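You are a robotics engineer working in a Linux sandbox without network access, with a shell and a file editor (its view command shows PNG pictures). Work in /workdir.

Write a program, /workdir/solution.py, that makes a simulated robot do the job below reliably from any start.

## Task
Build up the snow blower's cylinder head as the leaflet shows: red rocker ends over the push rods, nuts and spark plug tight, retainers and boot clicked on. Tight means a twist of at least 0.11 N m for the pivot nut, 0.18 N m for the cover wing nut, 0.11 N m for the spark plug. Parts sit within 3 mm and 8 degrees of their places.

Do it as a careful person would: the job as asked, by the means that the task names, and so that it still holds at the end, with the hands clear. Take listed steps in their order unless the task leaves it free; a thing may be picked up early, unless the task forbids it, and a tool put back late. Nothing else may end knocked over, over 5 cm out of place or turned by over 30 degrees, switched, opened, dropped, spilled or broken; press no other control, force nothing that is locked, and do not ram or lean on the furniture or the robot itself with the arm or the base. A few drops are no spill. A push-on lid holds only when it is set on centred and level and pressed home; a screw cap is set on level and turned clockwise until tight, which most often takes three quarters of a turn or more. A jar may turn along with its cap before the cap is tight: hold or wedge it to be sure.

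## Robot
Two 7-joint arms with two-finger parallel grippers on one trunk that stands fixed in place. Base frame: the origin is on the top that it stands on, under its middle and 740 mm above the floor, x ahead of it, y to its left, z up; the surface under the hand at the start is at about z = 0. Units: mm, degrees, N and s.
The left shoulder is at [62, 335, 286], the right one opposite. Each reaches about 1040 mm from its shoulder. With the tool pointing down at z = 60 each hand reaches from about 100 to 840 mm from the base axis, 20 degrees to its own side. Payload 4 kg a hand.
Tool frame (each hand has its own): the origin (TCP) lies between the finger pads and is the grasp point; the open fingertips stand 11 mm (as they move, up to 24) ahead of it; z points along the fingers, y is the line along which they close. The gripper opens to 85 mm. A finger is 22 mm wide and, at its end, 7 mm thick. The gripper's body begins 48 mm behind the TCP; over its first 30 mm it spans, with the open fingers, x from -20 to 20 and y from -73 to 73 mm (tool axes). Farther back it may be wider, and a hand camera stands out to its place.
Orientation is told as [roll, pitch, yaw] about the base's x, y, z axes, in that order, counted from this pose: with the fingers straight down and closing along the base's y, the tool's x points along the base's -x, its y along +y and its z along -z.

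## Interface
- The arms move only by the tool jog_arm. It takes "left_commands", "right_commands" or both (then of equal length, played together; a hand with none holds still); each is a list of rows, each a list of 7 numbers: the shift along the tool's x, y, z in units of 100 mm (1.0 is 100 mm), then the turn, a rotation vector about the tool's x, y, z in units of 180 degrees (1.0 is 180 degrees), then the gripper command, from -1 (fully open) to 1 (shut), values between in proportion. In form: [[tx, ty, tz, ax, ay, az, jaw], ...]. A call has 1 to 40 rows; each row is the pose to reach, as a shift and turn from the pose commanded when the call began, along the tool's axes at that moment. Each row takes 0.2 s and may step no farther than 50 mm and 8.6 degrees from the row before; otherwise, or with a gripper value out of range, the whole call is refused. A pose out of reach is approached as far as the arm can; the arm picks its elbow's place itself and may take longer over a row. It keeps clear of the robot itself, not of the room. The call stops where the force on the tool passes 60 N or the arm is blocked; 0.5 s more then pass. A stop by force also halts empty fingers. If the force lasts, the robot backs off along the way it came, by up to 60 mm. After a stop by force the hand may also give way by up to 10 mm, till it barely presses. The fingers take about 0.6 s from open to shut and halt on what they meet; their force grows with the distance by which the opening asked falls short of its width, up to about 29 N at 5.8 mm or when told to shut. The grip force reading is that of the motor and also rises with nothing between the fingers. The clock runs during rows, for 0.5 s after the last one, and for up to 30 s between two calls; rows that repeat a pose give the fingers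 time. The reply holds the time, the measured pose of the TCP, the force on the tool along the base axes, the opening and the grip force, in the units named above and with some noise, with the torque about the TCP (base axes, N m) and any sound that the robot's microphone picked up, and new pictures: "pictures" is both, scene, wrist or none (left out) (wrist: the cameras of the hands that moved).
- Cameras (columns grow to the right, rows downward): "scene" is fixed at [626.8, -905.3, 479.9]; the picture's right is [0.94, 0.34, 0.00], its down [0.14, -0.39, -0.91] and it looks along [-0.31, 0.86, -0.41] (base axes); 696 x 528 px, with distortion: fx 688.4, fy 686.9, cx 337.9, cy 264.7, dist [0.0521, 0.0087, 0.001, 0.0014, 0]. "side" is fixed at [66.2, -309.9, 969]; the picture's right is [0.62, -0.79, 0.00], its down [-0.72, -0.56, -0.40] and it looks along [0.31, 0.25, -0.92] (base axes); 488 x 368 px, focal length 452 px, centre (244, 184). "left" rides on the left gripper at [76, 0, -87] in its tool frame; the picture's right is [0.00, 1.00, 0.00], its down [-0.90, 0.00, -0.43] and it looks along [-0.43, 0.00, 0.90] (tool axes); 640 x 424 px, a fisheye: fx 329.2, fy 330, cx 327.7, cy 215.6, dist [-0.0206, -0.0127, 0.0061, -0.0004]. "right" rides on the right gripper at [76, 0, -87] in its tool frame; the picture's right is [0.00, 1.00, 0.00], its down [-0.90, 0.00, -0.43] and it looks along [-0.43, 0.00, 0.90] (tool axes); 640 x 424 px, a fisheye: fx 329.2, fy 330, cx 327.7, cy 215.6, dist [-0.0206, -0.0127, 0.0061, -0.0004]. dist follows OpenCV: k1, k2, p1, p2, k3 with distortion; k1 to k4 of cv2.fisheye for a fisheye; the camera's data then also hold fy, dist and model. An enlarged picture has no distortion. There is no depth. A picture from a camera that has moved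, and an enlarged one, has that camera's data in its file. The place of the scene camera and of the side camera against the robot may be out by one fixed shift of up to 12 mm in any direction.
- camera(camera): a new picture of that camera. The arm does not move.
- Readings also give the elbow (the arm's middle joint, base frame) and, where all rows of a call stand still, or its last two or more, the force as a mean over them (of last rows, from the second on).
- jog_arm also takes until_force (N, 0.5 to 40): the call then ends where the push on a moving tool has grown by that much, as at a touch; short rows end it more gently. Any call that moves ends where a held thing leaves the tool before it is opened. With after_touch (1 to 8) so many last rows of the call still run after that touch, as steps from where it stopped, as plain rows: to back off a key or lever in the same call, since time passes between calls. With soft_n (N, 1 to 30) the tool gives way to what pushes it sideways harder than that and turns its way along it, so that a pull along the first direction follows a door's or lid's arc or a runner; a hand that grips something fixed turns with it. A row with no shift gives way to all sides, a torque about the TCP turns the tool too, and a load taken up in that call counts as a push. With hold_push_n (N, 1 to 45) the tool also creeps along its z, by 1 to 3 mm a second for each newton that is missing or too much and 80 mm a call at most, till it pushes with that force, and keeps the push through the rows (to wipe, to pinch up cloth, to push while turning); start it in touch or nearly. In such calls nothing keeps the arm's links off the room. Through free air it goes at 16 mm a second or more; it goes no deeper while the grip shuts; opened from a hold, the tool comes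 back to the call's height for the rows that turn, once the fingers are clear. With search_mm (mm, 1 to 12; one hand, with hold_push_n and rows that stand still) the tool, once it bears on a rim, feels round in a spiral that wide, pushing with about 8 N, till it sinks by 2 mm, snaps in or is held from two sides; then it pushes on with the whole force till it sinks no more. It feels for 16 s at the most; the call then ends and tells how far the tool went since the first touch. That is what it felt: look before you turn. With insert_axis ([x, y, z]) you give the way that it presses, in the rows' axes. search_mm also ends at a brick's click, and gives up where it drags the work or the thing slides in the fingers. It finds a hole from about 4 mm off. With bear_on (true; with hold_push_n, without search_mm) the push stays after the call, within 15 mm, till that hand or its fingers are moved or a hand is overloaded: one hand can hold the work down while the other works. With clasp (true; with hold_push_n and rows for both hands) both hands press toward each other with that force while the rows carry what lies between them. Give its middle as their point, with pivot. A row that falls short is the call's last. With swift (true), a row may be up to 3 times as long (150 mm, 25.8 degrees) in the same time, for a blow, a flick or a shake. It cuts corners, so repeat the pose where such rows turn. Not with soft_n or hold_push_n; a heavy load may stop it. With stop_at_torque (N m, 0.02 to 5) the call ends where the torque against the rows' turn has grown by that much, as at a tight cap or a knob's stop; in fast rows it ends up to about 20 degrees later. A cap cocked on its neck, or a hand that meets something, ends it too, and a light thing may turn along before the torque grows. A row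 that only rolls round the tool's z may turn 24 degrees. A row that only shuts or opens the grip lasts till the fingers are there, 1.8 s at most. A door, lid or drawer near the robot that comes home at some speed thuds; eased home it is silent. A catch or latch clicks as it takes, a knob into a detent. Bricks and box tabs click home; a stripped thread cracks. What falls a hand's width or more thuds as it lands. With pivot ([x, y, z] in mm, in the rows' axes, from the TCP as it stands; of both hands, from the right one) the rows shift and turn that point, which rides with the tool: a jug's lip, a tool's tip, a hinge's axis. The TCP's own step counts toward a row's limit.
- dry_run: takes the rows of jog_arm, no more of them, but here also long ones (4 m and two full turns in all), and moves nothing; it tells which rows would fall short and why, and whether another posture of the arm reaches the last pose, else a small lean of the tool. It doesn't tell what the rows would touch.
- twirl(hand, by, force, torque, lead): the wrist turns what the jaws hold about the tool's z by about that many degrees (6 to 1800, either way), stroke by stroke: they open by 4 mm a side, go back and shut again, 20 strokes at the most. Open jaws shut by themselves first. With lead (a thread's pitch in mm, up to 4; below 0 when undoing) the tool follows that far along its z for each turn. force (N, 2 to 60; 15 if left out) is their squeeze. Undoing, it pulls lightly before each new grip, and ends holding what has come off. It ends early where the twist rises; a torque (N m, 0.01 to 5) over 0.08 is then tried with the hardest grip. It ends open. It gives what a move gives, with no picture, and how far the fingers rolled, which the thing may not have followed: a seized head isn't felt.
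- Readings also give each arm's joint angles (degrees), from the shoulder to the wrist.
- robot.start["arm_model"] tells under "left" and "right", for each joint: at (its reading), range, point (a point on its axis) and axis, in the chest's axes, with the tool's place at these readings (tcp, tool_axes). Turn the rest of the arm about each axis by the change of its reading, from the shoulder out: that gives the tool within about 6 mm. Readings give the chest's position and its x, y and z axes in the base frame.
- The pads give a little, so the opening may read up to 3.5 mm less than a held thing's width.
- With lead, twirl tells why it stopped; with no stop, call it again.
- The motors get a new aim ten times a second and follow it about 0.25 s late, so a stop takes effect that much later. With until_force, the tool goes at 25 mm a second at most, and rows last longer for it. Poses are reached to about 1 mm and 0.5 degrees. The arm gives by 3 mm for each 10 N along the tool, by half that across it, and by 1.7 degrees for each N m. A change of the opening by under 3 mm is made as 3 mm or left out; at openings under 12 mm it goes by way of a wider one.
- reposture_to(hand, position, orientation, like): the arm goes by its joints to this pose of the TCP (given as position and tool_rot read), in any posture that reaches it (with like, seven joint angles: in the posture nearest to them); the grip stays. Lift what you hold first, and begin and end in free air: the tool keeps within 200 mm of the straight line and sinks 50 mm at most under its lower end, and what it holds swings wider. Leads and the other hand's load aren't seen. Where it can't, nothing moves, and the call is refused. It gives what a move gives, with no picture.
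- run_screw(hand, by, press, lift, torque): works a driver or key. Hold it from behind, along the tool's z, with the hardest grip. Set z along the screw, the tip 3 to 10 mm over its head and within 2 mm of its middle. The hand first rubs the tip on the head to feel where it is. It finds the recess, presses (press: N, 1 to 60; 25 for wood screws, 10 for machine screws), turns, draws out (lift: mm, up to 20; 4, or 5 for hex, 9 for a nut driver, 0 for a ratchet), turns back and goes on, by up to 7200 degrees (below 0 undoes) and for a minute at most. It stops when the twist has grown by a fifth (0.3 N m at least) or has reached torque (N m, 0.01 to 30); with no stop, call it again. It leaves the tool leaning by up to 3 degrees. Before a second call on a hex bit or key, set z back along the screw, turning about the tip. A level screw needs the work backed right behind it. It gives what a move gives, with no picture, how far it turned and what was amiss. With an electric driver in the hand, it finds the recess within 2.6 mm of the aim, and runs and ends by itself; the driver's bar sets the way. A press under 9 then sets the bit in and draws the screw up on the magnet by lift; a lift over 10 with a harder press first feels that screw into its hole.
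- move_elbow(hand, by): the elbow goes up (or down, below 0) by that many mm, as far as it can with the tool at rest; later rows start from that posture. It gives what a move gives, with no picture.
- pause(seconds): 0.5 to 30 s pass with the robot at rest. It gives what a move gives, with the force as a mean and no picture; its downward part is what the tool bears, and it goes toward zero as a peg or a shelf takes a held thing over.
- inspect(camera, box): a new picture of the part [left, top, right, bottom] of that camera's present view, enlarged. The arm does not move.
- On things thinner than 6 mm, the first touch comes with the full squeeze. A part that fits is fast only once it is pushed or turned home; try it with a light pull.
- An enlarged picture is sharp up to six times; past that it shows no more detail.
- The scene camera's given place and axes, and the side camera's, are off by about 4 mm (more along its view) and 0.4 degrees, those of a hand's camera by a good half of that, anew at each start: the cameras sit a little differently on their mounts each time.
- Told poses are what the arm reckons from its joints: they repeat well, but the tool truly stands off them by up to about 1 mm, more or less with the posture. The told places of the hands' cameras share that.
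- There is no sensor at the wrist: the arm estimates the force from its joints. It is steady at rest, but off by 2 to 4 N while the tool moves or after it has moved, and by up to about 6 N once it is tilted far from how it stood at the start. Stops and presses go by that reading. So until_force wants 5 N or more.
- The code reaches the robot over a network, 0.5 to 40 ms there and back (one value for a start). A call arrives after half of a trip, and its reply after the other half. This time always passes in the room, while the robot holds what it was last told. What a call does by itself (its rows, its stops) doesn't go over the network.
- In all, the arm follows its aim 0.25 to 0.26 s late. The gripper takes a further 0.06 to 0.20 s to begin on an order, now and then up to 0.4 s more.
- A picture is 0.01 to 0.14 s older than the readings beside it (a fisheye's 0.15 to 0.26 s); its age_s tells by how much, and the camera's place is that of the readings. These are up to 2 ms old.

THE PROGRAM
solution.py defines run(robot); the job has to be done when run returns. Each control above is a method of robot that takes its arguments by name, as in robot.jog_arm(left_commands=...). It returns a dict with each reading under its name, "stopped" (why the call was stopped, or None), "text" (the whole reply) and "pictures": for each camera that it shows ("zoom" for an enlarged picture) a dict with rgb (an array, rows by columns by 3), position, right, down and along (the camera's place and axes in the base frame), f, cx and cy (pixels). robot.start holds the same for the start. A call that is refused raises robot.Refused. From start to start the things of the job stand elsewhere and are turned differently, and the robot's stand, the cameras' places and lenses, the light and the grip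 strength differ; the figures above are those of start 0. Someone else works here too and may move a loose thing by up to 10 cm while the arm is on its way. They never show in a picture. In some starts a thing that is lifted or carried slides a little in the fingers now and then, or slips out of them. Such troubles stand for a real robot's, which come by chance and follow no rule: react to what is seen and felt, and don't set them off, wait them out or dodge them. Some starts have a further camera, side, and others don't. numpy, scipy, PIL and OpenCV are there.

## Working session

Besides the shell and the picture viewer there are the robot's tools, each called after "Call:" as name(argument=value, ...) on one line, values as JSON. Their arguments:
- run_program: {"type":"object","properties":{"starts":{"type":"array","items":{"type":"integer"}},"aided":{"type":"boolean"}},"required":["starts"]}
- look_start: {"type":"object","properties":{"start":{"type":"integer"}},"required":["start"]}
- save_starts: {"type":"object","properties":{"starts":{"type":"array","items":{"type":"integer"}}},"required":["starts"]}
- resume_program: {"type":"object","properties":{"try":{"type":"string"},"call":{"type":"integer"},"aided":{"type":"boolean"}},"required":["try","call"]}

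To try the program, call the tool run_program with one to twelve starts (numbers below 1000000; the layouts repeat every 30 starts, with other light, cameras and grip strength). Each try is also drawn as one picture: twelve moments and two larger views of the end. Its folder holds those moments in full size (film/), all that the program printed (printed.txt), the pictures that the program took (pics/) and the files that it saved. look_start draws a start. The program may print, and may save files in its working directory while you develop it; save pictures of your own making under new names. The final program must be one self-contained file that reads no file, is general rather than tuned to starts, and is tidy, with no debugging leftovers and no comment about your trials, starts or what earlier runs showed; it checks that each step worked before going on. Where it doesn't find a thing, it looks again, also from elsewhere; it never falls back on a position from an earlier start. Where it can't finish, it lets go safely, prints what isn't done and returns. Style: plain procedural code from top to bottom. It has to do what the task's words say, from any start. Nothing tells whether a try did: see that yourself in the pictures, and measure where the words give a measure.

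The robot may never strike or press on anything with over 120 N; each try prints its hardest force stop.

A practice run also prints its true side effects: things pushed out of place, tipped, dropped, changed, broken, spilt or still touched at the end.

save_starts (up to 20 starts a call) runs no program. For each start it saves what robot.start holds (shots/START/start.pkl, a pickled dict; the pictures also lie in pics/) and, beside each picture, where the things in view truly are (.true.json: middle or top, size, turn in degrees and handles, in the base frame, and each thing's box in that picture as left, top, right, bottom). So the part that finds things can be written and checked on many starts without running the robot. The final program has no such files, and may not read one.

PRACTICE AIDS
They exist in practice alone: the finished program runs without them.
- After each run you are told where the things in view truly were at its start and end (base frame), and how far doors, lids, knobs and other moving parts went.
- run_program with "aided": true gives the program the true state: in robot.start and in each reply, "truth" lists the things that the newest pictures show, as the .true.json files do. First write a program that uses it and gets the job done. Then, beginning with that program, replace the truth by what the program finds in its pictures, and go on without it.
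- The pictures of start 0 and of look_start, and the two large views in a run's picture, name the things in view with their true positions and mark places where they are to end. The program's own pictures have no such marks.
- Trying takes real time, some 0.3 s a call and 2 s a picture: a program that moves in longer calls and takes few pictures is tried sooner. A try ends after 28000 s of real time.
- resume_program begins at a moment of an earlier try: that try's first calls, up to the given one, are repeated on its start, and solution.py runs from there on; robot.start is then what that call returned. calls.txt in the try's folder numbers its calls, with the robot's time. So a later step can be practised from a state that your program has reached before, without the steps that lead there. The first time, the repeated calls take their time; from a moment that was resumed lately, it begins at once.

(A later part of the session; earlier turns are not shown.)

```bash
cd /workdir; cat src/30_arms.py src/40_cameras.py
```

```text
# --------------------------------------------------------------------------------------
# What is known during a run
# --------------------------------------------------------------------------------------

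HANDS = ("left", "right")
OPEN = 85.3
DOWN = np.diag([-1.0, 1.0, -1.0])    # the tool's axes with the fingers straight down
state = {}      # the robot, its latest reading, each hand's commanded opening, the bench's axes
things = {}     # name -> {"kind", "pose"} for everything that has been located


class Trouble(Exception):
    """A step did not work as planned."""


def control(name, **arguments):
    reply = getattr(state["robot"], name)(**arguments)
    if "right_position" in reply:
        state["reading"] = reply
    heard = " ".join(line for line in reply["text"].split("\n") if line.startswith("heard"))
    state["clicked"] |= "snap" in heard or "click" in heard
    return reply


def tool_pose(hand):
    reading = state["reading"]
    R = Rotation.from_euler("xyz", reading[hand + "_tool_rot"], degrees=True).as_matrix()
    return pose(R @ DOWN, reading[hand + "_position"])


def finger_gap(hand):
    return state["reading"][hand + "_finger_gap"]


def tool_force(hand):
    return np.array(state["reading"][hand + "_contact_force"], float)


def other(hand):
    return HANDS[hand == "left"]


# --------------------------------------------------------------------------------------
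# Reach and clearance
# --------------------------------------------------------------------------------------

UPPER_ARM, FOREARM, WRIST = 421.0, 314.5, 309.5
FOLDED = 247        # the nearest that the wrist comes to the shoulder
BACK_WALL = 265     # the bench's post stands this far behind the small parts board
JOINT_LIMITS = np.array([174, 125, 174, 145, 174, 116, 174])


def shoulder(hand):
    return np.array([60.0, 330.0 if hand == "left" else -330.0, 286.0])


def arm_line(hand, position, axis):
    """Elbow and wrist for a TCP position and tool axis, with the elbow as high as it goes."""
    wrist = position - WRIST * axis
    span = np.clip(norm(wrist - shoulder(hand)), 120, UPPER_ARM + FOREARM - 1)
    out = unit(wrist - shoulder(hand))
    along = (span ** 2 + UPPER_ARM ** 2 - FOREARM ** 2) / (2 * span)
    return shoulder(hand) + along * out + np.sqrt(UPPER_ARM ** 2 - along ** 2) * unit(Z - out * out[2]), wrist


def forearm(hand, position, axis):
    """The forearm's direction, taken to lean outward a little even where it hangs straight down."""
    elbow, wrist = arm_line(hand, position, axis)
    along, outward = unit(wrist - elbow), unit((wrist - shoulder(hand)) * [1, 1, 0])
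    return unit(along + outward * max(0, 0.5 - along @ outward))


def rolled(hand, position, axis, roll):
    """The tool pose at which the last joint stands at about this angle."""
    y = unit(np.cross(axis, forearm(hand, position, axis)))
    R = np.column_stack([np.cross(y, axis), y, axis])
    return pose(R @ turn(-Z * roll), position)


def roll_of(hand, T):
    R = rolled(hand, T[:3, 3], T[:3, 2], 0)[:3, :3].T @ T[:3, :3]
    return -yaw_of(R)


def reach_margin(hand, T):
    """Roughly how many degrees the arm stays inside its limits at this tool pose."""
    out = T[:3, 3] - WRIST * T[:3, 2] - shoulder(hand)
    bend = angle(forearm(hand, T[:3, 3], T[:3, 2]), T[:3, 2])
    return min((norm(out) - FOLDED) / 2, (718 - norm(out)) / 2, (norm(out[:2]) - 90) / 3, 114 - bend, bend - 15,
               163 - abs(roll_of(hand, T)))


def joint_chain(hand, joints):
    """The tool's pose at these joint angles, and for each joint its axis and a point on it."""
    model = state["arm model"][hand]
    T, axes, points = pose(None, state["reading"]["chest position"]), [], []
    for joint, at, axis, point in zip(joints, model["at"], model["axis"], model["point"]):
        axes.append(T[:3, :3] @ axis)
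        points.append(apply(T, point))
        R = turn(np.array(axis) * (joint - at))
        T = T @ pose(R, point - R @ point)
    return T @ pose(np.transpose(model["tool_axes"]), model["tcp"]), np.array(axes), np.array(points)


def best_posture(hand, T):
    """The joint angles for this tool pose with the elbow as high as it goes."""
    side = 1 if hand == "right" else -1
    elbow, wrist = arm_line(hand, T[:3, 3], T[:3, 2])
    heading = np.degrees(np.arctan2(*(wrist - shoulder(hand))[1::-1]))
    lean = np.degrees(np.arctan2(*((elbow - shoulder(hand)) @ turn(Z * heading))[::2]))
    bend = angle(elbow - shoulder(hand), wrist - elbow)
    R = turn(Y * -(lean + bend)) @ turn(Z * -heading) @ T[:3, :3]
    twist = np.degrees(np.arctan2(R[1, 2], R[0, 2]))
    pitch = angle(R[:, 2], Z)
    roll = yaw_of(turn(Y * -pitch) @ turn(Z * -twist) @ R) - 180
    return np.array([side * heading, lean, 0, bend, -side * twist, pitch, -side * wrap(roll)])


def posture(hand):
    return np.array(state["reading"][hand + "_joint angles"], float)


def postures_along(hand, path, start):
    """The joint angles at the start and after each row. The arm moves its joints as little as it can, so its elbow drifts."""
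    postures = [np.clip(start, -JOINT_LIMITS, JOINT_LIMITS)]
    for T in path:
        here, axes, points = joint_chain(hand, postures[-1])
        slopes = np.c_[np.radians(np.cross(axes, here[:3, 3] - points)), axes].T
        joints = postures[-1] + np.linalg.pinv(slopes, 0.002) @ step_between(here, T)
        beyond = joints - np.clip(joints, -JOINT_LIMITS, JOINT_LIMITS)
        if beyond.any():
            joints += np.linalg.pinv(slopes * (beyond == 0), 0.01) @ slopes @ beyond
        postures.append(np.clip(joints, -JOINT_LIMITS, JOINT_LIMITS))
    return postures


def can_follow(hand, path, start):
    return all(among(joint_chain(hand, joints)[0], [T], 20, 6) for joints, T in zip(postures_along(hand, path, start)[1:], path))


def wall_room(points):
    """How far the points stay in front of the post, and of the back board that shows to its left."""
    x, y, _ = apply(inv(state["bench"]), points).T
    return (BACK_WALL + np.clip(-200 - x, 0, 130) - y).min()


def elbow_room(hand, joints):
    return wall_room(joint_chain(hand, joints)[2][3]) - 50


def is_strained(hand, joints):
    """Whether the elbow has drifted far or toward the wall, or the shoulder has wound up."""
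    T, _, points = joint_chain(hand, joints)
    drift = norm(points[3] - arm_line(hand, T[:3, 3], T[:3, 2])[0])
    return drift > (35 if elbow_room(hand, joints) < 40 else 110) or max(abs(joints[0]), abs(joints[2])) > 140


def hull_of(solids):
    return {"planes": np.concatenate([body["planes"] for body in solids]).astype(np.float32),
            "starts": np.cumsum([0] + [len(body["planes"]) for body in solids[:-1]]),
            "corners": np.concatenate([body["corners"] for body in solids])}


PALM_HULL = hull_of(PALM)
FINGER_HULLS = {}


def finger_hull(narrow, wide):
    key = (round(narrow), round(wide))
    if key not in FINGER_HULLS:
        FINGER_HULLS[key] = hull_of(finger_solids(*key))
    return FINGER_HULLS[key]


def hull_distance(hull, points):
    """A lower bound of the distance from the points to the hull, in its own frame (30 at most)."""
    near = points[((points > hull["corners"].min(axis=0) - 30) & (points < hull["corners"].max(axis=0) + 30)).all(axis=1)]
    if not len(near):
        return 30.0
    heights = hull["planes"][:, :3] @ near.T.astype(np.float32) + hull["planes"][:, 3:]
    return min(30.0, min(float(part.max(axis=0).min()) for part in np.split(heights, hull["starts"][1:])))


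def obstacles(but=(), around=None, radius=420):
    cloud = np.concatenate([apply(thing["pose"], SHAPES[thing["kind"]]["cloud"])
                            for name, thing in things.items() if name not in but])
    return cloud if around is None else cloud[np.linalg.norm(cloud - around, axis=1) < radius]


def finger_clearance(T, narrow, wide, cloud):
    hull = finger_hull(narrow, wide)
    return min(apply(T, hull["corners"])[:, 2].min(), hull_distance(hull, apply(inv(T), cloud)))


def palm_clearance(T, cloud):
    return min(apply(T, PALM_HULL["corners"])[:, 2].min(), hull_distance(PALM_HULL, apply(inv(T), cloud)))


def room_round(T, gap, load, cloud):
    """The clearance of the hand and of a load that hangs this far below the TCP."""
    return min(palm_clearance(T, cloud), finger_clearance(T, gap, gap, cloud),
               finger_clearance(shifted(T, -Z * load), gap, gap, cloud))


def arm_points(hand, T):
    elbow, wrist = arm_line(hand, T[:3, 3], T[:3, 2])
    return np.concatenate([np.linspace(shoulder(hand), elbow, 5)[2:], np.linspace(elbow, wrist, 6),
                           np.linspace(wrist, T[:3, 3] - 50 * T[:3, 2], 5)])


def wall_clearance(hand, T):
    if "bench" not in state:
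        return 100.0
    corners = np.concatenate([PALM_HULL["corners"], finger_hull(OPEN, OPEN)["corners"]])
    return min(wall_room(arm_points(hand, T)) - 60, wall_room(apply(T, corners)))


def arm_clearance(hand, T):
    """How far the arm's links stay from the back wall, the trunk's pole and the other arm."""
    pole = np.linspace((0, 0, 105), (-110, 0, 750), 14)
    links = arm_points(hand, T)[:-2, None]
    return min(wall_clearance(hand, T), np.linalg.norm(links - pole, axis=2).min() - 72,
               np.linalg.norm(links - state["idle"][other(hand)], axis=2).min() - 120)


def note_idle(hand):
    """Notes where this arm stands while the other one works."""
    state["idle"][hand] = np.concatenate([np.linspace(shoulder(hand), state["reading"][hand + "_elbow"], 8),
                                          arm_points(hand, tool_pose(hand))[3:]])


def pose_is_free(hand, T, cloud, gap=OPEN, margin=12):
    return (arm_clearance(hand, T) > 0 and palm_clearance(T, cloud) > margin
            and finger_clearance(T, gap, gap, cloud) > margin)


def among(T, poses, shift, twist):
    return any(norm(T[:3, 3] - A[:3, 3]) < shift and norm(step_between(T, A)[3:]) < twist for A in poses)


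# --------------------------------------------------------------------------------------
# Moving
# --------------------------------------------------------------------------------------

CRUISE = 185    # the height at which a hand and its load clear everything on the bench
ROLL_STEP = 12  # the roll a row that the last joint can follow by itself


def jaw_of(hand):
    return float(np.clip(1 - 2 * state["opening"][hand] / OPEN, -1, 1))


def rows_for(hand, path):
    to_tool = inv(tool_pose(hand))
    return [[*map(float, np.r_[(to_tool @ T)[:3, 3] / 100, rotvec_of(to_tool @ T) / 180]), jaw_of(hand)] for T in path]


def follow(hand, path, **options):
    """Runs through the poses, one a row. Tells whether the hand got to the end."""
    size = 25 if len(path) > 36 else 36
    for first in range(0, len(path), size):
        part = path[first:first + size]
        part = straight(tool_pose(hand), part[0], 48)[:-1] + part
        reply = control("jog_arm", **{hand + "_commands": rows_for(hand, part)}, **options)
        short = norm(tool_pose(hand)[:3, 3] - part[-1][:3, 3]) > 10 or "out of reach" in reply["text"]
        if reply["stopped"] or short:
            return False
    return True


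def straight(A, B, stride=45.0):
    step = step_between(A, B)
    n = int(max(1, np.ceil(norm(step[:3]) / stride), np.ceil(norm(step[3:]) / 8.2)))
    return [nudged(A, step * (i + 1) / n) for i in range(n)]


def glide(hand, T, stride=45.0, rest=0, **options):
    return follow(hand, straight(tool_pose(hand), T, stride) + [T] * rest, **options)


def set_opening(hand, gap):
    state["opening"][hand] = gap
    follow(hand, [tool_pose(hand)])


def sweep(hand, A, B, via=()):
    """Poses from A to B through the points via, with the wrist rolling the way that its joint allows."""
    roll_a, roll_b = roll_of(hand, A), roll_of(hand, B)
    if abs(roll_a) > 120:
        last_joint = posture(hand)[6] * (1 if hand == "right" else -1)
        roll_a = last_joint + wrap(roll_a - last_joint)
    knots = np.array([A[:3, 3], *via, B[:3, 3]])
    marks = np.r_[0, np.cumsum(np.linalg.norm(np.diff(knots, axis=0), axis=1) + 1e-3)]
    n = int(max(1, marks[-1] / 43, abs(roll_b - roll_a) / ROLL_STEP))
    while True:
        path = [rolled(hand, np.array([np.interp(t * marks[-1], marks, knots[:, i]) for i in range(3)]),
                       unit((1 - t) * A[:3, 2] + t * B[:3, 2]), (1 - t) * roll_a + t * roll_b)
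                for t in np.linspace(0, 1, n + 1)]
        steps = np.array([step_between(a, b) for a, b in zip(path, path[1:])])
        excess = max(np.linalg.norm(steps[:, :3], axis=1).max() / 45, np.linalg.norm(steps[:, 3:], axis=1).max() / 7.8)
        if excess <= 1 or n > 150:
            return path[1:] if excess <= 1 else []
        n = max(n + 1, int(n * min(excess, 1.5)))


def crossing(hand, start, goal, load):
    """The freest way over the things on the bench, and its margin. The load hangs that far below the TCP."""
    cloud = obstacles(but=[state["held"][hand]])[::3]
    gap = max(state["opening"][hand], finger_gap(hand))
    outward = unit(((start[:3, 3] + goal[:3, 3]) / 2 - shoulder(hand)) * [1, 1, 0])
    ends = min(10, reach_margin(hand, start), reach_margin(hand, goal))
    walls = min(5, arm_clearance(hand, start), arm_clearance(hand, goal))
    best, best_margin = [], -np.inf
    for height in (0, CRUISE + load, CRUISE + load + 60):
        A, B = [T if T[2, 3] >= height else shifted(T, Z * (height - T[2, 3])) for T in (start, goal)]
        for bulge in (0, 80, 160):
            across = sweep(hand, A, B, [(A[:3, 3] + B[:3, 3]) / 2 + outward * bulge] if bulge else ())
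            margin = min([min(reach_margin(hand, T) - ends + 8, arm_clearance(hand, T) - walls + 3,
                              3 * (norm(T[:3, 3] - WRIST * T[:3, 2] - shoulder(hand)) - FOLDED),
                              room_round(T, gap, load, cloud) - 15) for T in across], default=-np.inf)
            if margin > best_margin:
                best_margin = margin
                best = (straight(start, A) if A is not start else []) + across + (straight(B, goal) if B is not goal else [])
            if margin >= 0:
                return best, margin
    return best, best_margin


def route(hand, goal, load):
    """A free way to the goal, if need be by way of a place high in front of the arm. Empty if there is none."""
    start = tool_pose(hand)
    path, margin = crossing(hand, start, goal, load)
    for yaw in range(-75, 76, 25) if margin < -4 else ():
        hub = rolled(hand, shoulder(hand) + 380 * turn(Z * yaw) @ X + 20 * Z, -Z, roll_of(hand, goal) / 2)
        if arm_clearance(hand, hub) > 0 and margin < -4:
            (there, first), (on, second) = crossing(hand, start, hub, load), crossing(hand, hub, goal, load)
            if min(first, second) > margin:
                path, margin = there + on, min(first, second)
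    return path + [goal] if margin >= -12 else []


def posture_is_free(hand, joints, load, cloud):
    T = joint_chain(hand, joints)[0]
    return (room_round(T, max(state["opening"][hand], finger_gap(hand)), load, cloud) > 14 and wall_clearance(hand, T) > -5
            and elbow_room(hand, joints) > min(0, elbow_room(hand, posture(hand))))


def can_straighten(hand, joints, load):
    """Whether the arm can go from these joint angles to its best posture, with the tool swinging freely meanwhile."""
    T = joint_chain(hand, joints)[0]
    goal = best_posture(hand, T)
    if np.abs(goal - joints)[:3].max() < 12 or np.abs(goal).max() > 160:
        return False
    cloud = obstacles([state["held"][hand]], T[:3, 3])[::3]
    for between in np.linspace(joints, goal, 10)[1:-1]:
        off = (joint_chain(hand, between)[0] - T)[:3, 3]
        if norm(off) > 120 or off[2] < -35 or not posture_is_free(hand, between, load, cloud):
            return False
    return True


def reposture(hand, T, joints):
    log("reposture", hand, posture(hand).round(), joints.round())
    reply = control("reposture_to", hand=hand, position=T[:3, 3].tolist(), like=joints.tolist(),
                    orientation=Rotation.from_matrix(T[:3, :3] @ DOWN).as_euler("xyz", degrees=True).tolist())
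    if reply["stopped"]:
        raise Trouble("the %s hand was stopped on its way" % hand)


def arrive(hand, path):
    """Follows the path through free air. Tells whether the arm's joints allowed that."""
    there = follow(hand, path + path[-1:])
    if not there and state["reading"]["stopped"]:
        raise Trouble("the %s hand was stopped on its way" % hand)
    return there


def drive(hand, path, load):
    """Follows a long path, with halts to straighten the arm before it gets strained. Tells whether it got to the end."""
    for _ in range(4):
        postures = postures_along(hand, path, posture(hand))
        first = next((row for row, joints in enumerate(postures) if is_strained(hand, joints)), None)
        rows = [] if first is None else [*range(first - 1, -1, -1), *range(first, len(postures))]
        halt = next((row for row in rows if can_straighten(hand, postures[row], load)), None)
        if halt is None:
            break
        if not arrive(hand, path[:halt]):
            return False
        path = path[halt:]
        try:
            reposture(hand, tool_pose(hand), best_posture(hand, tool_pose(hand)))
        except state["robot"].Refused:
            control("move_elbow", hand=hand, by=300)
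    return can_follow(hand, path, posture(hand)) and arrive(hand, path)


def swing(hand, goal, load):
    """Takes the hand to the goal by its joints, high over the bench. This also undoes a wound-up wrist."""
    here, above = [shifted(T, Z * max(0, CRUISE + load + 15 - T[2, 3])) for T in (tool_pose(hand), goal)]
    arrive(hand, straight(tool_pose(hand), here))
    start, end = posture(hand), postures_along(hand, [goal] * 3 + straight(goal, above) + [above], best_posture(hand, goal))[-1]
    ready, lift = best_posture(hand, ready_pose(hand)), np.array([0, -15, 0, -25, 0, 0, 0])
    cloud = obstacles([state["held"][hand]])[::3]
    log("SWING", hand, start.round(), end.round())
    ways = ([], [start + lift, end + lift], [ready], [start + lift, ready + lift, end + lift])
    for stops in ways if among(joint_chain(hand, end)[0], [above], 15, 6) else ():
        legs = list(zip([start, *stops], [*stops, end]))
        if all(posture_is_free(hand, joints, load, cloud) and arm_clearance(hand, joint_chain(hand, joints)[0]) > -10
               for a, b in legs for joints in np.linspace(a, b, int(np.abs(b - a).max() / 5) + 3)[1:-1]):
            for a, b in legs:
                for joints in np.linspace(a, b, int(np.abs(b - a)[:6].max() / 60) + 2)[1:]:
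                    reposture(hand, above if np.allclose(joints, end) else joint_chain(hand, joints)[0], joints)
            if arrive(hand, straight(above, goal)):
                return
            break
    raise Trouble("there is no free way for the %s hand" % hand)


def go(hand, path, goal, load=0):
    if not (path and drive(hand, path, load)):
        swing(hand, goal, load)


def travel(hand, goal, load=0, opening=None):
    """Takes the hand to the goal by a free way. The fingers narrow to the opening as it sets out, or widen at the goal."""
    path = route(hand, goal, load)
    if opening is not None:
        state["opening"][hand] = min(opening, state["opening"][hand])
    go(hand, path, goal, load)
    if opening is not None and opening > state["opening"][hand]:
        set_opening(hand, opening)


def ready_pose(hand):
    """A pose high over the bench, close to the arm's own base and clear of the wall."""
    cloud = obstacles()[::5]
    poses = [rolled(hand, shoulder(hand) + 330 * turn(Z * yaw) @ X + 40 * Z, -Z, 0) for yaw in range(-25, -85, -8)]
    return max(poses, key=lambda T: min(wall_clearance(hand, T), finger_clearance(T, OPEN, OPEN, cloud), 25))


def park(hand):
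    """Raises the arm out of the other one's way."""
    if not state["parked"][hand]:
        ready = ready_pose(hand)
        travel(hand, ready)
        away = state["bench"][:3, 0] if hand == "right" else unit((ready[:3, 3] - shoulder(hand)) * [1, 1, 0])
        raised = rolled(hand, shoulder(hand) + 500 * away + 610 * Z, away, 0)
        go(hand, sweep(hand, tool_pose(hand), raised), raised)
        state["parked"][hand] = True
        note_idle(hand)


def activate(hand):
    park(other(hand))
    if state["parked"][hand]:
        go(hand, sweep(hand, tool_pose(hand), ready_pose(hand)), ready_pose(hand))
        state["parked"][hand] = False
    state["hand"] = hand


def begin(robot):
    state.clear()
    things.clear()
    state.update(robot=robot, reading=robot.start, opening={hand: OPEN for hand in HANDS},
                 held={hand: None for hand in HANDS}, parked={hand: False for hand in HANDS},
                 lens=robot.start["pictures"], mount={hand: np.zeros(6) for hand in HANDS}, hand="right", idle={},
                 clicked=False, lost={}, shunned=[], mistaken=[])
    state["arm model"] = robot.start["arm_model"]
    things["trunk"] = {"kind": "trunk", "pose": np.eye(4)}
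    for hand in HANDS:
        note_idle(hand)
        things[hand + " base"] = {"kind": "arm base", "pose": pose(None, shoulder(hand) * [1, 1, 0])}


# --------------------------------------------------------------------------------------
# Pictures. A view is an enlarged, undistorted picture of a hand camera with that camera's pose.
# --------------------------------------------------------------------------------------

CAMERA = pose(np.column_stack([Y, unit([-0.9026, 0, -0.4305]), unit([-0.4305, 0, 0.9026])]), (76, 0, -87))
PROBES = np.array([(0, 0, 0), (9, 0, 0), (-9, 0, 0), (0, 9, 0), (0, -9, 0)])


def mount(hand):
    """The camera's pose on the hand, with the correction found by calibration."""
    return CAMERA @ nudged(np.eye(4), state["mount"][hand])


def fisheye_pixels(hand, rays):
    lens = state["lens"][hand]
    off_axis = np.hypot(rays[:, 0], rays[:, 1]) + 1e-9
    theta = np.arctan2(off_axis, rays[:, 2])
    bent = theta * np.polyval([*lens["dist"][::-1], 1], theta ** 2)
    return rays[:, :2] * (bent / off_axis)[:, None] * (lens["f"], lens["fy"]) + (lens["cx"], lens["cy"])


def snap(hand, target, radius):
    """A view of the ball of this radius round the target."""
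    middle = apply(inv(tool_pose(hand) @ mount(hand)), target)
    u, v = fisheye_pixels(hand, middle[None])[0]
    half = max(36, state["lens"][hand]["f"] * np.arctan(radius / norm(middle)))
    height, width = state["lens"][hand]["rgb"].shape[:2]
    u, v = np.clip(u, 0, width), np.clip(v, 0, height)
    box = [int(max(0, u - half)), int(max(0, v - half)), int(min(width, u + half)), int(min(height, v + half))]
    picture = control("inspect", camera=hand, box=box)["pictures"]["zoom"]
    return make_view(picture, hand, tool_pose(hand), finger_gap(hand))


def make_view(picture, hand, tool, gap):
    return aligned({"hand": hand, "tool": tool, "gap": gap, "f": picture["f"], "rgb": picture["rgb"],
                    "centre": np.array([picture["cx"], picture["cy"]]),
                    "smooth": cv2.GaussianBlur(picture["rgb"].astype(np.float32), (0, 0), 0.8)})


def aligned(view, slack=np.zeros(6)):
    """The view with its camera's pose as the latest calibration has it."""
    return {**view, "pose": view["tool"] @ mount(view["hand"]) @ nudged(np.eye(4), slack)}


def pixels(view, points):
    local = apply(inv(view["pose"]), points)
    return local[..., :2] / np.maximum(local[..., 2:], 1) * view["f"] + view["centre"]


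def eye_of(view):
    return view["pose"][:3, 3]


def sight_is_clear(eye, target, but=()):
    for name, thing in things.items():
        if name not in but and thing["kind"] in ("head", "cover", "trunk", "leaflet", "arm base"):
            to_thing = inv(thing["pose"])
            if hidden_by(SHAPES[thing["kind"]]["solids"], apply(to_thing, target + PROBES), apply(to_thing, eye)).any():
                return False
    return True


def viewpoints(hand, target, distance, leans, but):
    """Free tool poses from which the camera sees the target a little above its picture's middle."""
    cloud = obstacles(but=[state["held"][hand]], around=target, radius=distance + 300)[::3]
    sight = CAMERA[:3, :3] @ unit([0, -0.14, 1])
    found = []
    for lean in leans:
        for yaw in range(0, 360, 20):
            R = turn(Z * yaw) @ turn(Y * lean) @ DOWN
            eye = target - distance * R @ sight
            T = pose(R, eye - R @ CAMERA[:3, 3])
            before_trunk = min(T[0, 3], T[0, 3] - WRIST * T[0, 2]) > 30
            if (before_trunk and reach_margin(hand, T) > 8 and pose_is_free(hand, T, cloud, margin=18)
                    and sight_is_clear(eye, target, but) and not among(T, state["shunned"], 40, 25)):
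                found.append(T)
    return found


def effort(hand, T):
    """About how many seconds the hand needs to get there."""
    now = tool_pose(hand)
    return max(norm(T[:3, 3] - now[:3, 3]) / 220, abs(roll_of(hand, T) - roll_of(hand, now)) / 42)


def sight_from(T, target):
    return target - apply(T, CAMERA[:3, 3])


def widest_angle(sights):
    return max([angle(a, b) for a in sights for b in sights], default=0)


def pick_viewpoints(hand, target, candidates, count, apart, seen_from=()):
    """Viewpoints that are near at hand and whose lines of sight lie about this many degrees apart."""
    chosen, sights = [], [target - eye for eye in seen_from]
    while candidates and len(chosen) < count:
        best = min(candidates, key=lambda T: effort(hand, T)
                   + 0.5 * sum(max(0, apart - angle(sight_from(T, target), s)) for s in sights))
        candidates = [T for T in candidates if T is not best]
        chosen.append(best)
        sights.append(sight_from(best, target))
    return chosen


def look_at(hand, target, radius, distance, count=2, but=(), seen_from=()):
    """Views of the ball round the target from up to this many sides."""
    candidates = []
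    for leans in ((-12, 0, 14, 28), (-38, -26, 48)) if distance < 350 else ((0, 14, 28, 40),):
        candidates += viewpoints(hand, target, distance, leans, but)
        chosen = pick_viewpoints(hand, target, candidates, count, 38 if distance < 350 else 25, seen_from)
        if widest_angle([sight_from(T, target) for T in chosen] + [target - eye for eye in seen_from]) > 28:
            break
    chosen.sort(key=lambda T: roll_of(hand, T))
    if chosen and effort(hand, chosen[-1]) < effort(hand, chosen[0]):
        chosen.reverse()
    views = []
    for T in chosen:
        try:
            travel(hand, T, opening=OPEN)
            views.append(snap(hand, target, radius))
        except (Trouble, state["robot"].Refused) as error:
            log("SHUNNED", error, T[:3, 3])
            state["shunned"].append(T)
    return views
```

```bash
cd /workdir; cat src/50_fitting.py src/55_finding.py
```

```text
# --------------------------------------------------------------------------------------
# Fitting a shape's edges to the edges in views
# --------------------------------------------------------------------------------------


def outline(form, T, view, covers=()):
    """Indices of the shape's edge points that the view shows. Covers are (solids, pose) that may hide them."""
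    eye = apply(inv(T), eye_of(view))
    first, second = [((eye - form["points"]) * form[side]).sum(axis=1) > 0 for side in ("n1", "n2")]
    shown = np.flatnonzero((first != second) | (first & form["sharp"]))
    at = pixels(view, apply(T, form["points"][shown]))
    shown = shown[((at > 3) & (at < np.array(view["rgb"].shape[1::-1]) - 4)).all(axis=1)]
    for solids, place in [(form["solids"], T), *covers]:
        to_cover = inv(place)
        shown = shown[~hidden_by(solids, apply(to_cover @ T, form["points"][shown]), apply(to_cover, eye_of(view)))]
    return shown


def edge_evidence(form, T, view, reach, covers=()):
    """For each shown edge point, the strength and offset of the picture's edges across it."""
    shown = outline(form, T, view, covers)
    points = apply(T, form["points"][shown])
    at = pixels(view, points)
    along = unit(pixels(view, points + 0.01 * form["along"][shown] @ T[:3, :3].T) - at)
    across = along[:, ::-1] * (-1, 1)
    steps = np.arange(-reach - 2, reach + 3)
    profile = np.zeros((len(shown), len(steps), 3), np.float32)
    for aside in (-2, 0, 2) if len(shown) else ():
        probes = (at + aside * along)[:, None] + steps[:, None] * across[:, None]
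        profile += cv2.remap(view["smooth"], probes.astype(np.float32), None, cv2.INTER_LINEAR,
                             borderMode=cv2.BORDER_REPLICATE) / 3
    slope = np.linalg.norm(profile[:, 2:] - profile[:, :-2], axis=2) / (profile.mean(axis=(1, 2))[:, None] + 20)
    before, here, after = slope[:, :-2], slope[:, 1:-1], slope[:, 2:]
    return {"points": points, "across": across, "weight": form["weight"][shown], "shown": shown,
            "strength": np.where((here > before) & (here >= after), here ** 2 / (here ** 2 + 0.12 ** 2), 0),
            "offset": steps[2:-2] + np.clip(0.5 * (before - after) / np.minimum(before - 2 * here + after, -1e-9), -0.5, 0.5)}


def edge_motion(view, evidence):
    """How the edge points move across their edges per mm that they move in the camera's axes, and their places."""
    local = apply(inv(view["pose"]), evidence["points"])
    across = evidence["across"]
    return np.c_[across, -(across * local[:, :2]).sum(axis=1) / local[:, 2]] * view["f"] / local[:, 2:], local


def pose_slopes(view, evidence, origin):
    slopes = edge_motion(view, evidence)[0] @ view["pose"][:3, :3].T
    return np.c_[slopes, np.radians(np.cross(evidence["points"] - origin, slopes))]


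def camera_slopes(view, evidence):
    slopes, local = edge_motion(view, evidence)
    return np.c_[-slopes, -np.radians(np.cross(local, slopes))]


def settle(slopes, evidence, reach, firmness, pull):
    """The step that lays the edge points on the picture's edges, with the prior (firmness, pull)."""
    strength, offset, weight = [np.concatenate([e[key] for e in evidence]) for key in ("strength", "offset", "weight")]
    step = np.zeros(slopes.shape[1])
    for width in np.geomspace(reach / 2, max(0.8, reach / 8), 8):
        match = strength * np.exp(-0.5 * ((offset - (slopes @ step)[:, None]) / width) ** 2)
        total = match.sum(axis=1) + 1e-9
        trust = 0.2 * weight * total / (total + 0.25) / width ** 2
        step = np.linalg.solve(slopes.T @ (slopes * trust[:, None]) + firmness,
                               slopes.T @ (trust * (match * offset).sum(axis=1) / total) + firmness @ pull)
    return step


def firmness_of(spread, axes=np.eye(3)):
    """The prior for a pose that may be off by this spread of shift and turn along the axes."""
    both = np.kron(np.eye(2), axes[:3, :3])
    return both @ np.diag(np.array(spread, float) ** -2) @ both.T


def refine(form, T, views, firmness, reaches=(16, 8, 4), covers=(), guess=None):
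    """Moves the pose until the shape's edges lie on the edges in the views."""
    guess = T if guess is None else guess
    for reach in reaches:
        evidence = [edge_evidence(form, T, view, reach, covers) for view in views]
        slopes = np.concatenate([pose_slopes(view, e, T[:3, 3]) for view, e in zip(views, evidence)])
        T = nudged(T, settle(slopes, evidence, reach, firmness, step_between(T, guess)))
    return T


def edge_match(form, T, views, covers=(), width=1.5):
    """The share of the shape's shown edges that the views confirm."""
    confirmed = total = 0
    for view in views:
        e = edge_evidence(form, T, view, int(3 * width), covers)
        confirmed += e["weight"] @ (e["strength"] * np.exp(-0.5 * (e["offset"] / width) ** 2)).max(axis=1)
        total += e["weight"].sum()
    return float(confirmed / (total + 3))


def calibrate(hand, T, views, covers=()):
    """Finds the error of the hand camera's mount from views of the head. Gives the head's pose."""
    guess, slack = T, np.zeros((len(views), 6))
    firmness = np.diag(np.r_[10, 10, 0.1, 0.03, 0.03, 5, 1.8, 1.8, 3.5, 0.2, 0.2, 0.2,
                             np.tile([0.25] * 3 + [0.04] * 3, len(views))] ** -2)
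    for reach in (16, 10, 6, 4, 16, 10, 6, 4, 4):
        posed = [aligned(view, extra) for view, extra in zip(views, slack)]
        evidence = [edge_evidence(SHAPES["head"], T, view, reach, covers) for view in posed]
        rows = []
        for i, (view, e) in enumerate(zip(posed, evidence)):
            own = camera_slopes(view, e)
            rows.append(np.c_[pose_slopes(view, e, T[:3, 3]), own, np.kron(np.eye(len(views))[i], own)])
        step = settle(np.concatenate(rows), evidence, reach, firmness,
                      np.r_[step_between(T, guess), -state["mount"][hand], -slack.ravel()])
        T = nudged(T, step[:6])
        state["mount"][hand] = state["mount"][hand] + step[6:12]
        slack += step[12:].reshape(-1, 6)
    return levelled(T)


# --------------------------------------------------------------------------------------
# Finding parts by their colours and silhouettes
# --------------------------------------------------------------------------------------

WOODEN = ("small board", "large board")


def soft_step(x):
    return 0.5 + 0.5 * np.tanh(x)


def balanced(view, gain):
    """Brightness, redness and yellowness of each pixel once the camera's colour cast is taken out."""
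    red, green, blue = np.log(view["smooth"] * np.float32(gain) + 3).transpose(2, 0, 1)
    return np.exp(green), 100 * (red - green), 100 * (green - blue)


def colour_maps(view):
    """How well each pixel goes with each colour of the parts, from 0 to 1."""
    if "maps" not in view:
        light, redness, yellowness = balanced(view, state["gain"][view["hand"]])
        grey = soft_step((31 - redness - yellowness) / 9)
        gold = soft_step((yellowness - 0.5 * redness - 50) / 8) * soft_step((light - 40) / 12) * soft_step((60 - redness) / 8)
        orange = soft_step((redness - 0.6 * yellowness - 19) / 4) * soft_step((light * np.exp(redness / 100) - 70) / 15)
        foreign = np.maximum(grey, np.maximum(gold, orange))
        view["maps"] = {"dark": np.maximum(grey * soft_step((125 - light) / 35), 0.7 * soft_step((24 - light) / 6)),
                        "steel": (0.5 + 0.5 * grey * np.tanh((light - 50) / 20)) * (1 - gold),
                        "white": np.sqrt(grey) * soft_step((light - 110) / 30), "gold": gold, "orange": orange,
                        "red": orange * soft_step((redness - yellowness - 45) / 15), "grey": grey,
                        "board": np.maximum(soft_step((redness - 25) / 3) * (1 - orange), 0.5 * orange),
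                        "foreign": foreign, "wood": 1 - foreign}
    return view["maps"]


def paint(canvas, points, value):
    if len(points) > 2:
        cv2.fillConvexPoly(canvas, cv2.convexHull(np.int32(np.clip(points, -3e4, 3e4) * 8 + 0.5)), value, shift=3)


def silhouette(view, solids, T, canvas=None):
    canvas = np.zeros(view["rgb"].shape[:2], np.uint8) if canvas is None else canvas
    for body in solids:
        points = apply(T, body["corners"])
        if apply(inv(view["pose"]), points)[:, 2].min() < 20:
            points = apply(T, np.linspace(body["edges"][:, 0], body["edges"][:, 1], 30).reshape(-1, 3))
            points = points[apply(inv(view["pose"]), points)[:, 2] > 20]
        paint(canvas, pixels(view, points), 1)
    return canvas


def unclaimed(view, but=()):
    """The pixels that neither the fingers nor any known thing account for."""
    canvas = silhouette(view, finger_solids(view["gap"], view["gap"]), view["tool"])
    for name, thing in things.items():
        if name not in but and name not in WOODEN:
            silhouette(view, SHAPES[thing["kind"]]["solids"], thing["pose"], canvas)
    return 1 - cv2.dilate(canvas, np.ones((5, 5), np.uint8)).astype(np.float32)


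def sampled(picture, view, points):
    return cv2.remap(picture, pixels(view, points).astype(np.float32), None, cv2.INTER_LINEAR)


def level_grid(centre, radius, step, height=0.0):
    steps = np.arange(-radius, radius + 1, float(step))
    return np.dstack([*np.meshgrid(centre[0] + steps, centre[1] + steps), np.full((len(steps),) * 2, float(height))])


def find_sites(views, masks, centre, radius, colour="foreign", heights=(5, 17)):
    """Places round the centre where something unknown lies, as (middle, half width)."""
    ground = level_grid(centre, radius, 2)
    found = np.zeros(ground.shape[:2], bool)
    for height in heights:
        seen = sum(sampled(mask, view, ground + Z * height) for view, mask in zip(views, masks))
        coloured = sum(sampled(colour_maps(view)[colour] * mask, view, ground + Z * height) for view, mask in zip(views, masks))
        found |= coloured > 0.55 * seen + 0.15
    on_leaflet = apply(inv(things["leaflet"]["pose"]), ground)
    found &= (on_leaflet[..., 1] < -6) | (np.abs(on_leaflet[..., 0]) > 240)
    found = cv2.morphologyEx(found.astype(np.uint8), cv2.MORPH_CLOSE, np.ones((3, 3), np.uint8))
    stats = cv2.connectedComponentsWithStats(found)[2][1:]
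    return [(ground[y, x] + (w - 1, h - 1, 12), float(max(w, h)))
            for x, y, w, h, area in sorted(stats, key=lambda row: -row[4]) if area >= 22 and max(w, h) < 110]


def attitudes(kind):
    """The ways in which a part of this kind may be turned."""
    ups, yaw_step, yaw_span = RESTS[kind]
    round_part = kind in ("spring", "retainer", "nut", "rod", "boot", "plug")
    return np.array([turn(Z * yaw) @ turn_between(unit(up), Z) for up in ups
                     for yaw in range(0, 1 if round_part and abs(up[2]) > 0.99 else yaw_span, yaw_step)])


def leaning(tilts, azimuths=(0,)):
    return [turn(Z * azimuth) @ turn(Y * tilt) @ Z for tilt in tilts for azimuth in (azimuths if tilt % 180 else (0,))]


RESTS = {"spring": (leaning((0, 30, 60, 90)), 20, 360), "retainer": (leaning((0, 25, 45, 65, 90)), 20, 360),
         "nut": (leaning((0, 30, 60, 90)), 20, 360), "rod": (leaning((0, 78, 90)), 6, 360),
         "boot": (leaning((0, 70, 90, 110, 180)), 12, 360), "plug": (leaning((0, 64, 77, 90, 103, 116)), 10, 360),
         "rocker": ([turn(Y * roll) @ turn(X * pitch) @ Z for roll in (0, 90, 180, 270) for pitch in (-16, 0, 16)]
                    + leaning((35,), (0, 180)), 10, 360),
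         "wing nut": (leaning((0, 25, 50, 80, 110, 145, 180), range(0, 180, 45)), 20, 360),
         "cover": (leaning((0,)), 6, 180)}


def silhouette_search(kind, site, views, masks, levels=(0, 6, 12)):
    """The poses at the site at which the part's silhouette goes best with the views, with their scores."""
    form, turns, (middle, extent) = SHAPES[kind], attitudes(kind), site
    scale = max(1.2, form["radius"] / 18)
    half, spread = int(form["radius"] / scale) + 4, max(8.0, extent - form["radius"] / 2)
    colours = sorted({body["colour"] for body in form["solids"]})
    lifts = -(form["corners"] @ turns[:, 2].T).min(axis=0)
    steps = np.arange(-spread, spread + 0.1, max(scale, spread / 14))
    grid = np.stack(np.meshgrid(steps, steps, np.array(levels, float)), axis=-1).reshape(-1, 3)
    places = middle * (1, 1, 0) + grid + lifts[:, None, None] * Z
    centre = places.mean(axis=(0, 1))
    total = np.zeros(places.shape[:2])
    for view, mask in zip(views, masks):
        sight = unit(centre - eye_of(view))
        axes = turn_between(Z, sight)[:, :2]
        distance = norm(centre - eye_of(view))

        def flattened(points):
            return points @ axes / scale / (1 + points @ sight / distance)[..., None]

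        offsets = flattened(places - centre)
        wide = int(np.abs(offsets).max()) + 1
        lattice = np.arange(-wide - half, wide + half + 1) * scale
        plane = centre + np.dstack(np.meshgrid(lattice, lattice)) @ axes.T
        crop = np.stack([sampled((2 * colour_maps(view)[colour] - 1) * mask, view, plane) for colour in colours + ["wood"]])
        patches = np.lib.stride_tricks.sliding_window_view(crop, (len(crop), 2 * half + 1, 2 * half + 1))
        templates = np.zeros((len(turns), *patches.shape[-3:]), np.float32)
        for template, R in zip(templates, turns):
            labels = np.zeros(template.shape[1:], np.uint8)
            for body in sorted(form["solids"], key=lambda body: -body["middle"] @ R.T @ sight):
                paint(labels, 0.94 * flattened(body["corners"] @ R.T) + half, 1 + colours.index(body["colour"]))
            template[:-1] = (labels == np.arange(1, len(crop))[:, None, None]) * (0.6 / np.count_nonzero(labels))
            rim = (cv2.dilate(labels, np.ones((5, 5), np.uint8)) > 0) & (labels == 0)
            template[-1] = rim * (0.4 / rim.sum())
        scores = templates.reshape(len(turns), -1) @ patches.reshape((2 * wide + 1) ** 2, -1).T
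        total += np.take_along_axis(scores, (np.round(offsets) + wide).astype(int) @ (1, 2 * wide + 1), axis=1) / len(views)
    return [(total[i].max(), pose(turns[i], places[i, total[i].argmax()])) for i in np.argsort(-total.max(axis=1))]


def silhouette_match(kind, T, views, masks):
    """How well the colours in and round the part's silhouette go with it, from -1 to 1."""
    sums, weights = np.zeros(2), np.zeros(2)
    for view, mask in zip(views, masks):
        maps = colour_maps(view)
        solids = sorted(SHAPES[kind]["solids"], key=lambda body: -norm(apply(T, body["middle"]) - eye_of(view)))
        labels = np.zeros(mask.shape, np.uint8)
        for i, body in enumerate(solids):
            paint(labels, pixels(view, apply(T, body["corners"])), i + 1)
        per_mm = view["f"] / norm(T[:3, 3] - eye_of(view))
        rim = (cv2.dilate(labels, np.ones((int(3 * per_mm) * 2 + 1,) * 2, np.uint8)) > 0) & (labels == 0)
        for part, region, colour in [(0, labels == i + 1, body["colour"]) for i, body in enumerate(solids)] + [(1, rim, "wood")]:
            weight = (4 if colour == "red" else 1) / per_mm ** 2
            sums[part] += weight * (2 * maps[colour][region] - 1) @ mask[region]
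            weights[part] += weight * (0.15 + 0.85 * mask[region]).sum()
    return float(sums / (weights + 5) @ (0.6, 0.4))


def same_attitude(kind, A, B):
    if kind in ("rocker", "wing nut", "cover"):
        twins = (B,) if kind == "rocker" else (B, B @ upright(0, 0, 0, 180))
        return min(norm(step_between(A, twin)[3:]) for twin in twins) < 24
    apart = angle(A[:3, 2], B[:3, 2])
    return (apart if kind in ("boot", "plug") else min(apart, 180 - apart)) < 24


def bulky(but=()):
    return [(SHAPES[thing["kind"]]["solids"], thing["pose"]) for name, thing in things.items()
            if name not in but and thing["kind"] in ("head", "cover", "trunk", "leaflet")]


def lowest(kind, T):
    return float(apply(T, SHAPES[kind]["corners"])[:, 2].min())


def laid_flat(kind, T):
    """The nearest pose in which the part rests flat on the bench or a board, if there is one close by."""
    up = T[2, :3]
    rests = {"rocker": (Z, X, -X), "plug": (Z,), "wing nut": (Z, -Z), "cover": (Z,)}.get(kind, (Z, -Z, unit(up * (1, 1, 0))))
    rest = max(rests, key=lambda rest: rest @ up)
    if angle(rest, up) > 16:
        return None
    flat = pose(T[:3, :3] @ turn_between(rest, up), T[:3, 3])
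    level = min((0, 11.8), key=lambda level: abs(level - lowest(kind, flat)))
    return shifted(flat, Z * (level - lowest(kind, flat))) if abs(level - lowest(kind, flat)) < 6.5 else None


def fitted(kind, T, views, masks, covers):
    """The pose refined on the edges, and how sure it is that the part lies there, from about 0 to 1."""
    form = SHAPES[kind]
    per_mm = min(view["f"] / norm(T[:3, 3] - eye_of(view)) for view in views)
    reaches = [max(3, int(mm * per_mm)) for mm in ((12, 6, 3, 2) if kind == "cover" else (4, 2, 0.8))]
    poses = [(0, refine(form, T, views, firmness_of((4, 4, 4, 12, 12, 12)), reaches, covers))]
    for flat in filter(lambda flat: flat is not None, (laid_flat(kind, T), laid_flat(kind, poses[0][1]))):
        poses.append((0.05, refine(form, flat, views, firmness_of((4, 4, 0.4, 0.1, 0.1, 12)), reaches, covers)))
    return max([(0.5 * silhouette_match(kind, T, views, masks) + 0.6 * edge_match(form, T, views, covers, max(1.0, 0.25 * per_mm))
                 + bonus + 0.05 * min(0.0, lowest(kind, T) + 1.5), T) for bonus, T in poses], key=lambda fit: fit[0])


def look_alikes(kind, T):
    """Other poses in which the part would look much the same."""
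    if kind == "rocker":
        core = pose(None, -Z)
        return [T @ core @ pose(turn(Z * yaw) @ turn(Y * roll)) @ inv(core) for yaw in (0, 180) for roll in (0, 90, 180, 270)][1:]
    if kind == "rod" and abs(T[2, 2]) < 0.7:
        return [T @ pose(None, slide * Z) for slide in (-18, -9, -4, 4, 9, 18)]
    if kind == "plug":
        return [T @ upright(0, 0, 0, spin) for spin in (-20, 20)]
    return [T @ FLIP] if kind in ("boot", "wing nut") else []


def best_fit(kind, starts, views, masks, covers):
    """The best of the fits from these poses and from their winner's look-alikes, as (sureness, pose)."""
    best = max([fitted(kind, T, views, masks, covers) for T in starts], key=lambda fit: fit[0])
    others = [fitted(kind, T, views, masks, covers) for T in look_alikes(kind, best[1])] if best[0] > 0.4 else []
    log("alike", kind, np.round([best[0]] + [fit[0] for fit in others], 2))
    return max([best, *others], key=lambda fit: fit[0])


def showing(point, views, masks, share=0.5):
    """The views in which nothing known hides the point, and their masks."""
    clear = [i for i, (view, mask) in enumerate(zip(views, masks)) if sampled(mask, view, point + PROBES[None]).mean() > share]
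    return [views[i] for i in clear], [masks[i] for i in clear]


def identify(site, kinds, views, masks, but=(), tries=4):
    """For each likely kind, the best fit at the site as (sureness, kind, pose)."""
    views, masks = showing(site[0], views, masks)
    ranked = {kind: silhouette_search(kind, site, views, masks) for kind in kinds
              if views and SHAPES[kind]["radius"] < 2.3 * site[1] + 8}
    least = max([0.1] + [poses[0][0] - 0.25 for poses in ranked.values()])
    results = []
    for kind, poses in ranked.items():
        starts = []
        for score, T in poses:
            if score > least and len(starts) < tries and not any(same_attitude(kind, T, start) for start in starts):
                starts.append(T)
        starts += [T for score, T in poses if score > least and T[2, 2] > 0.999 and not any(T is start for start in starts)][:1]
        if starts:
            sureness, T = best_fit(kind, starts, views, masks, bulky(but))
            results.append((sureness, kind, T))
    return sorted(results, key=lambda result: -result[0])
```

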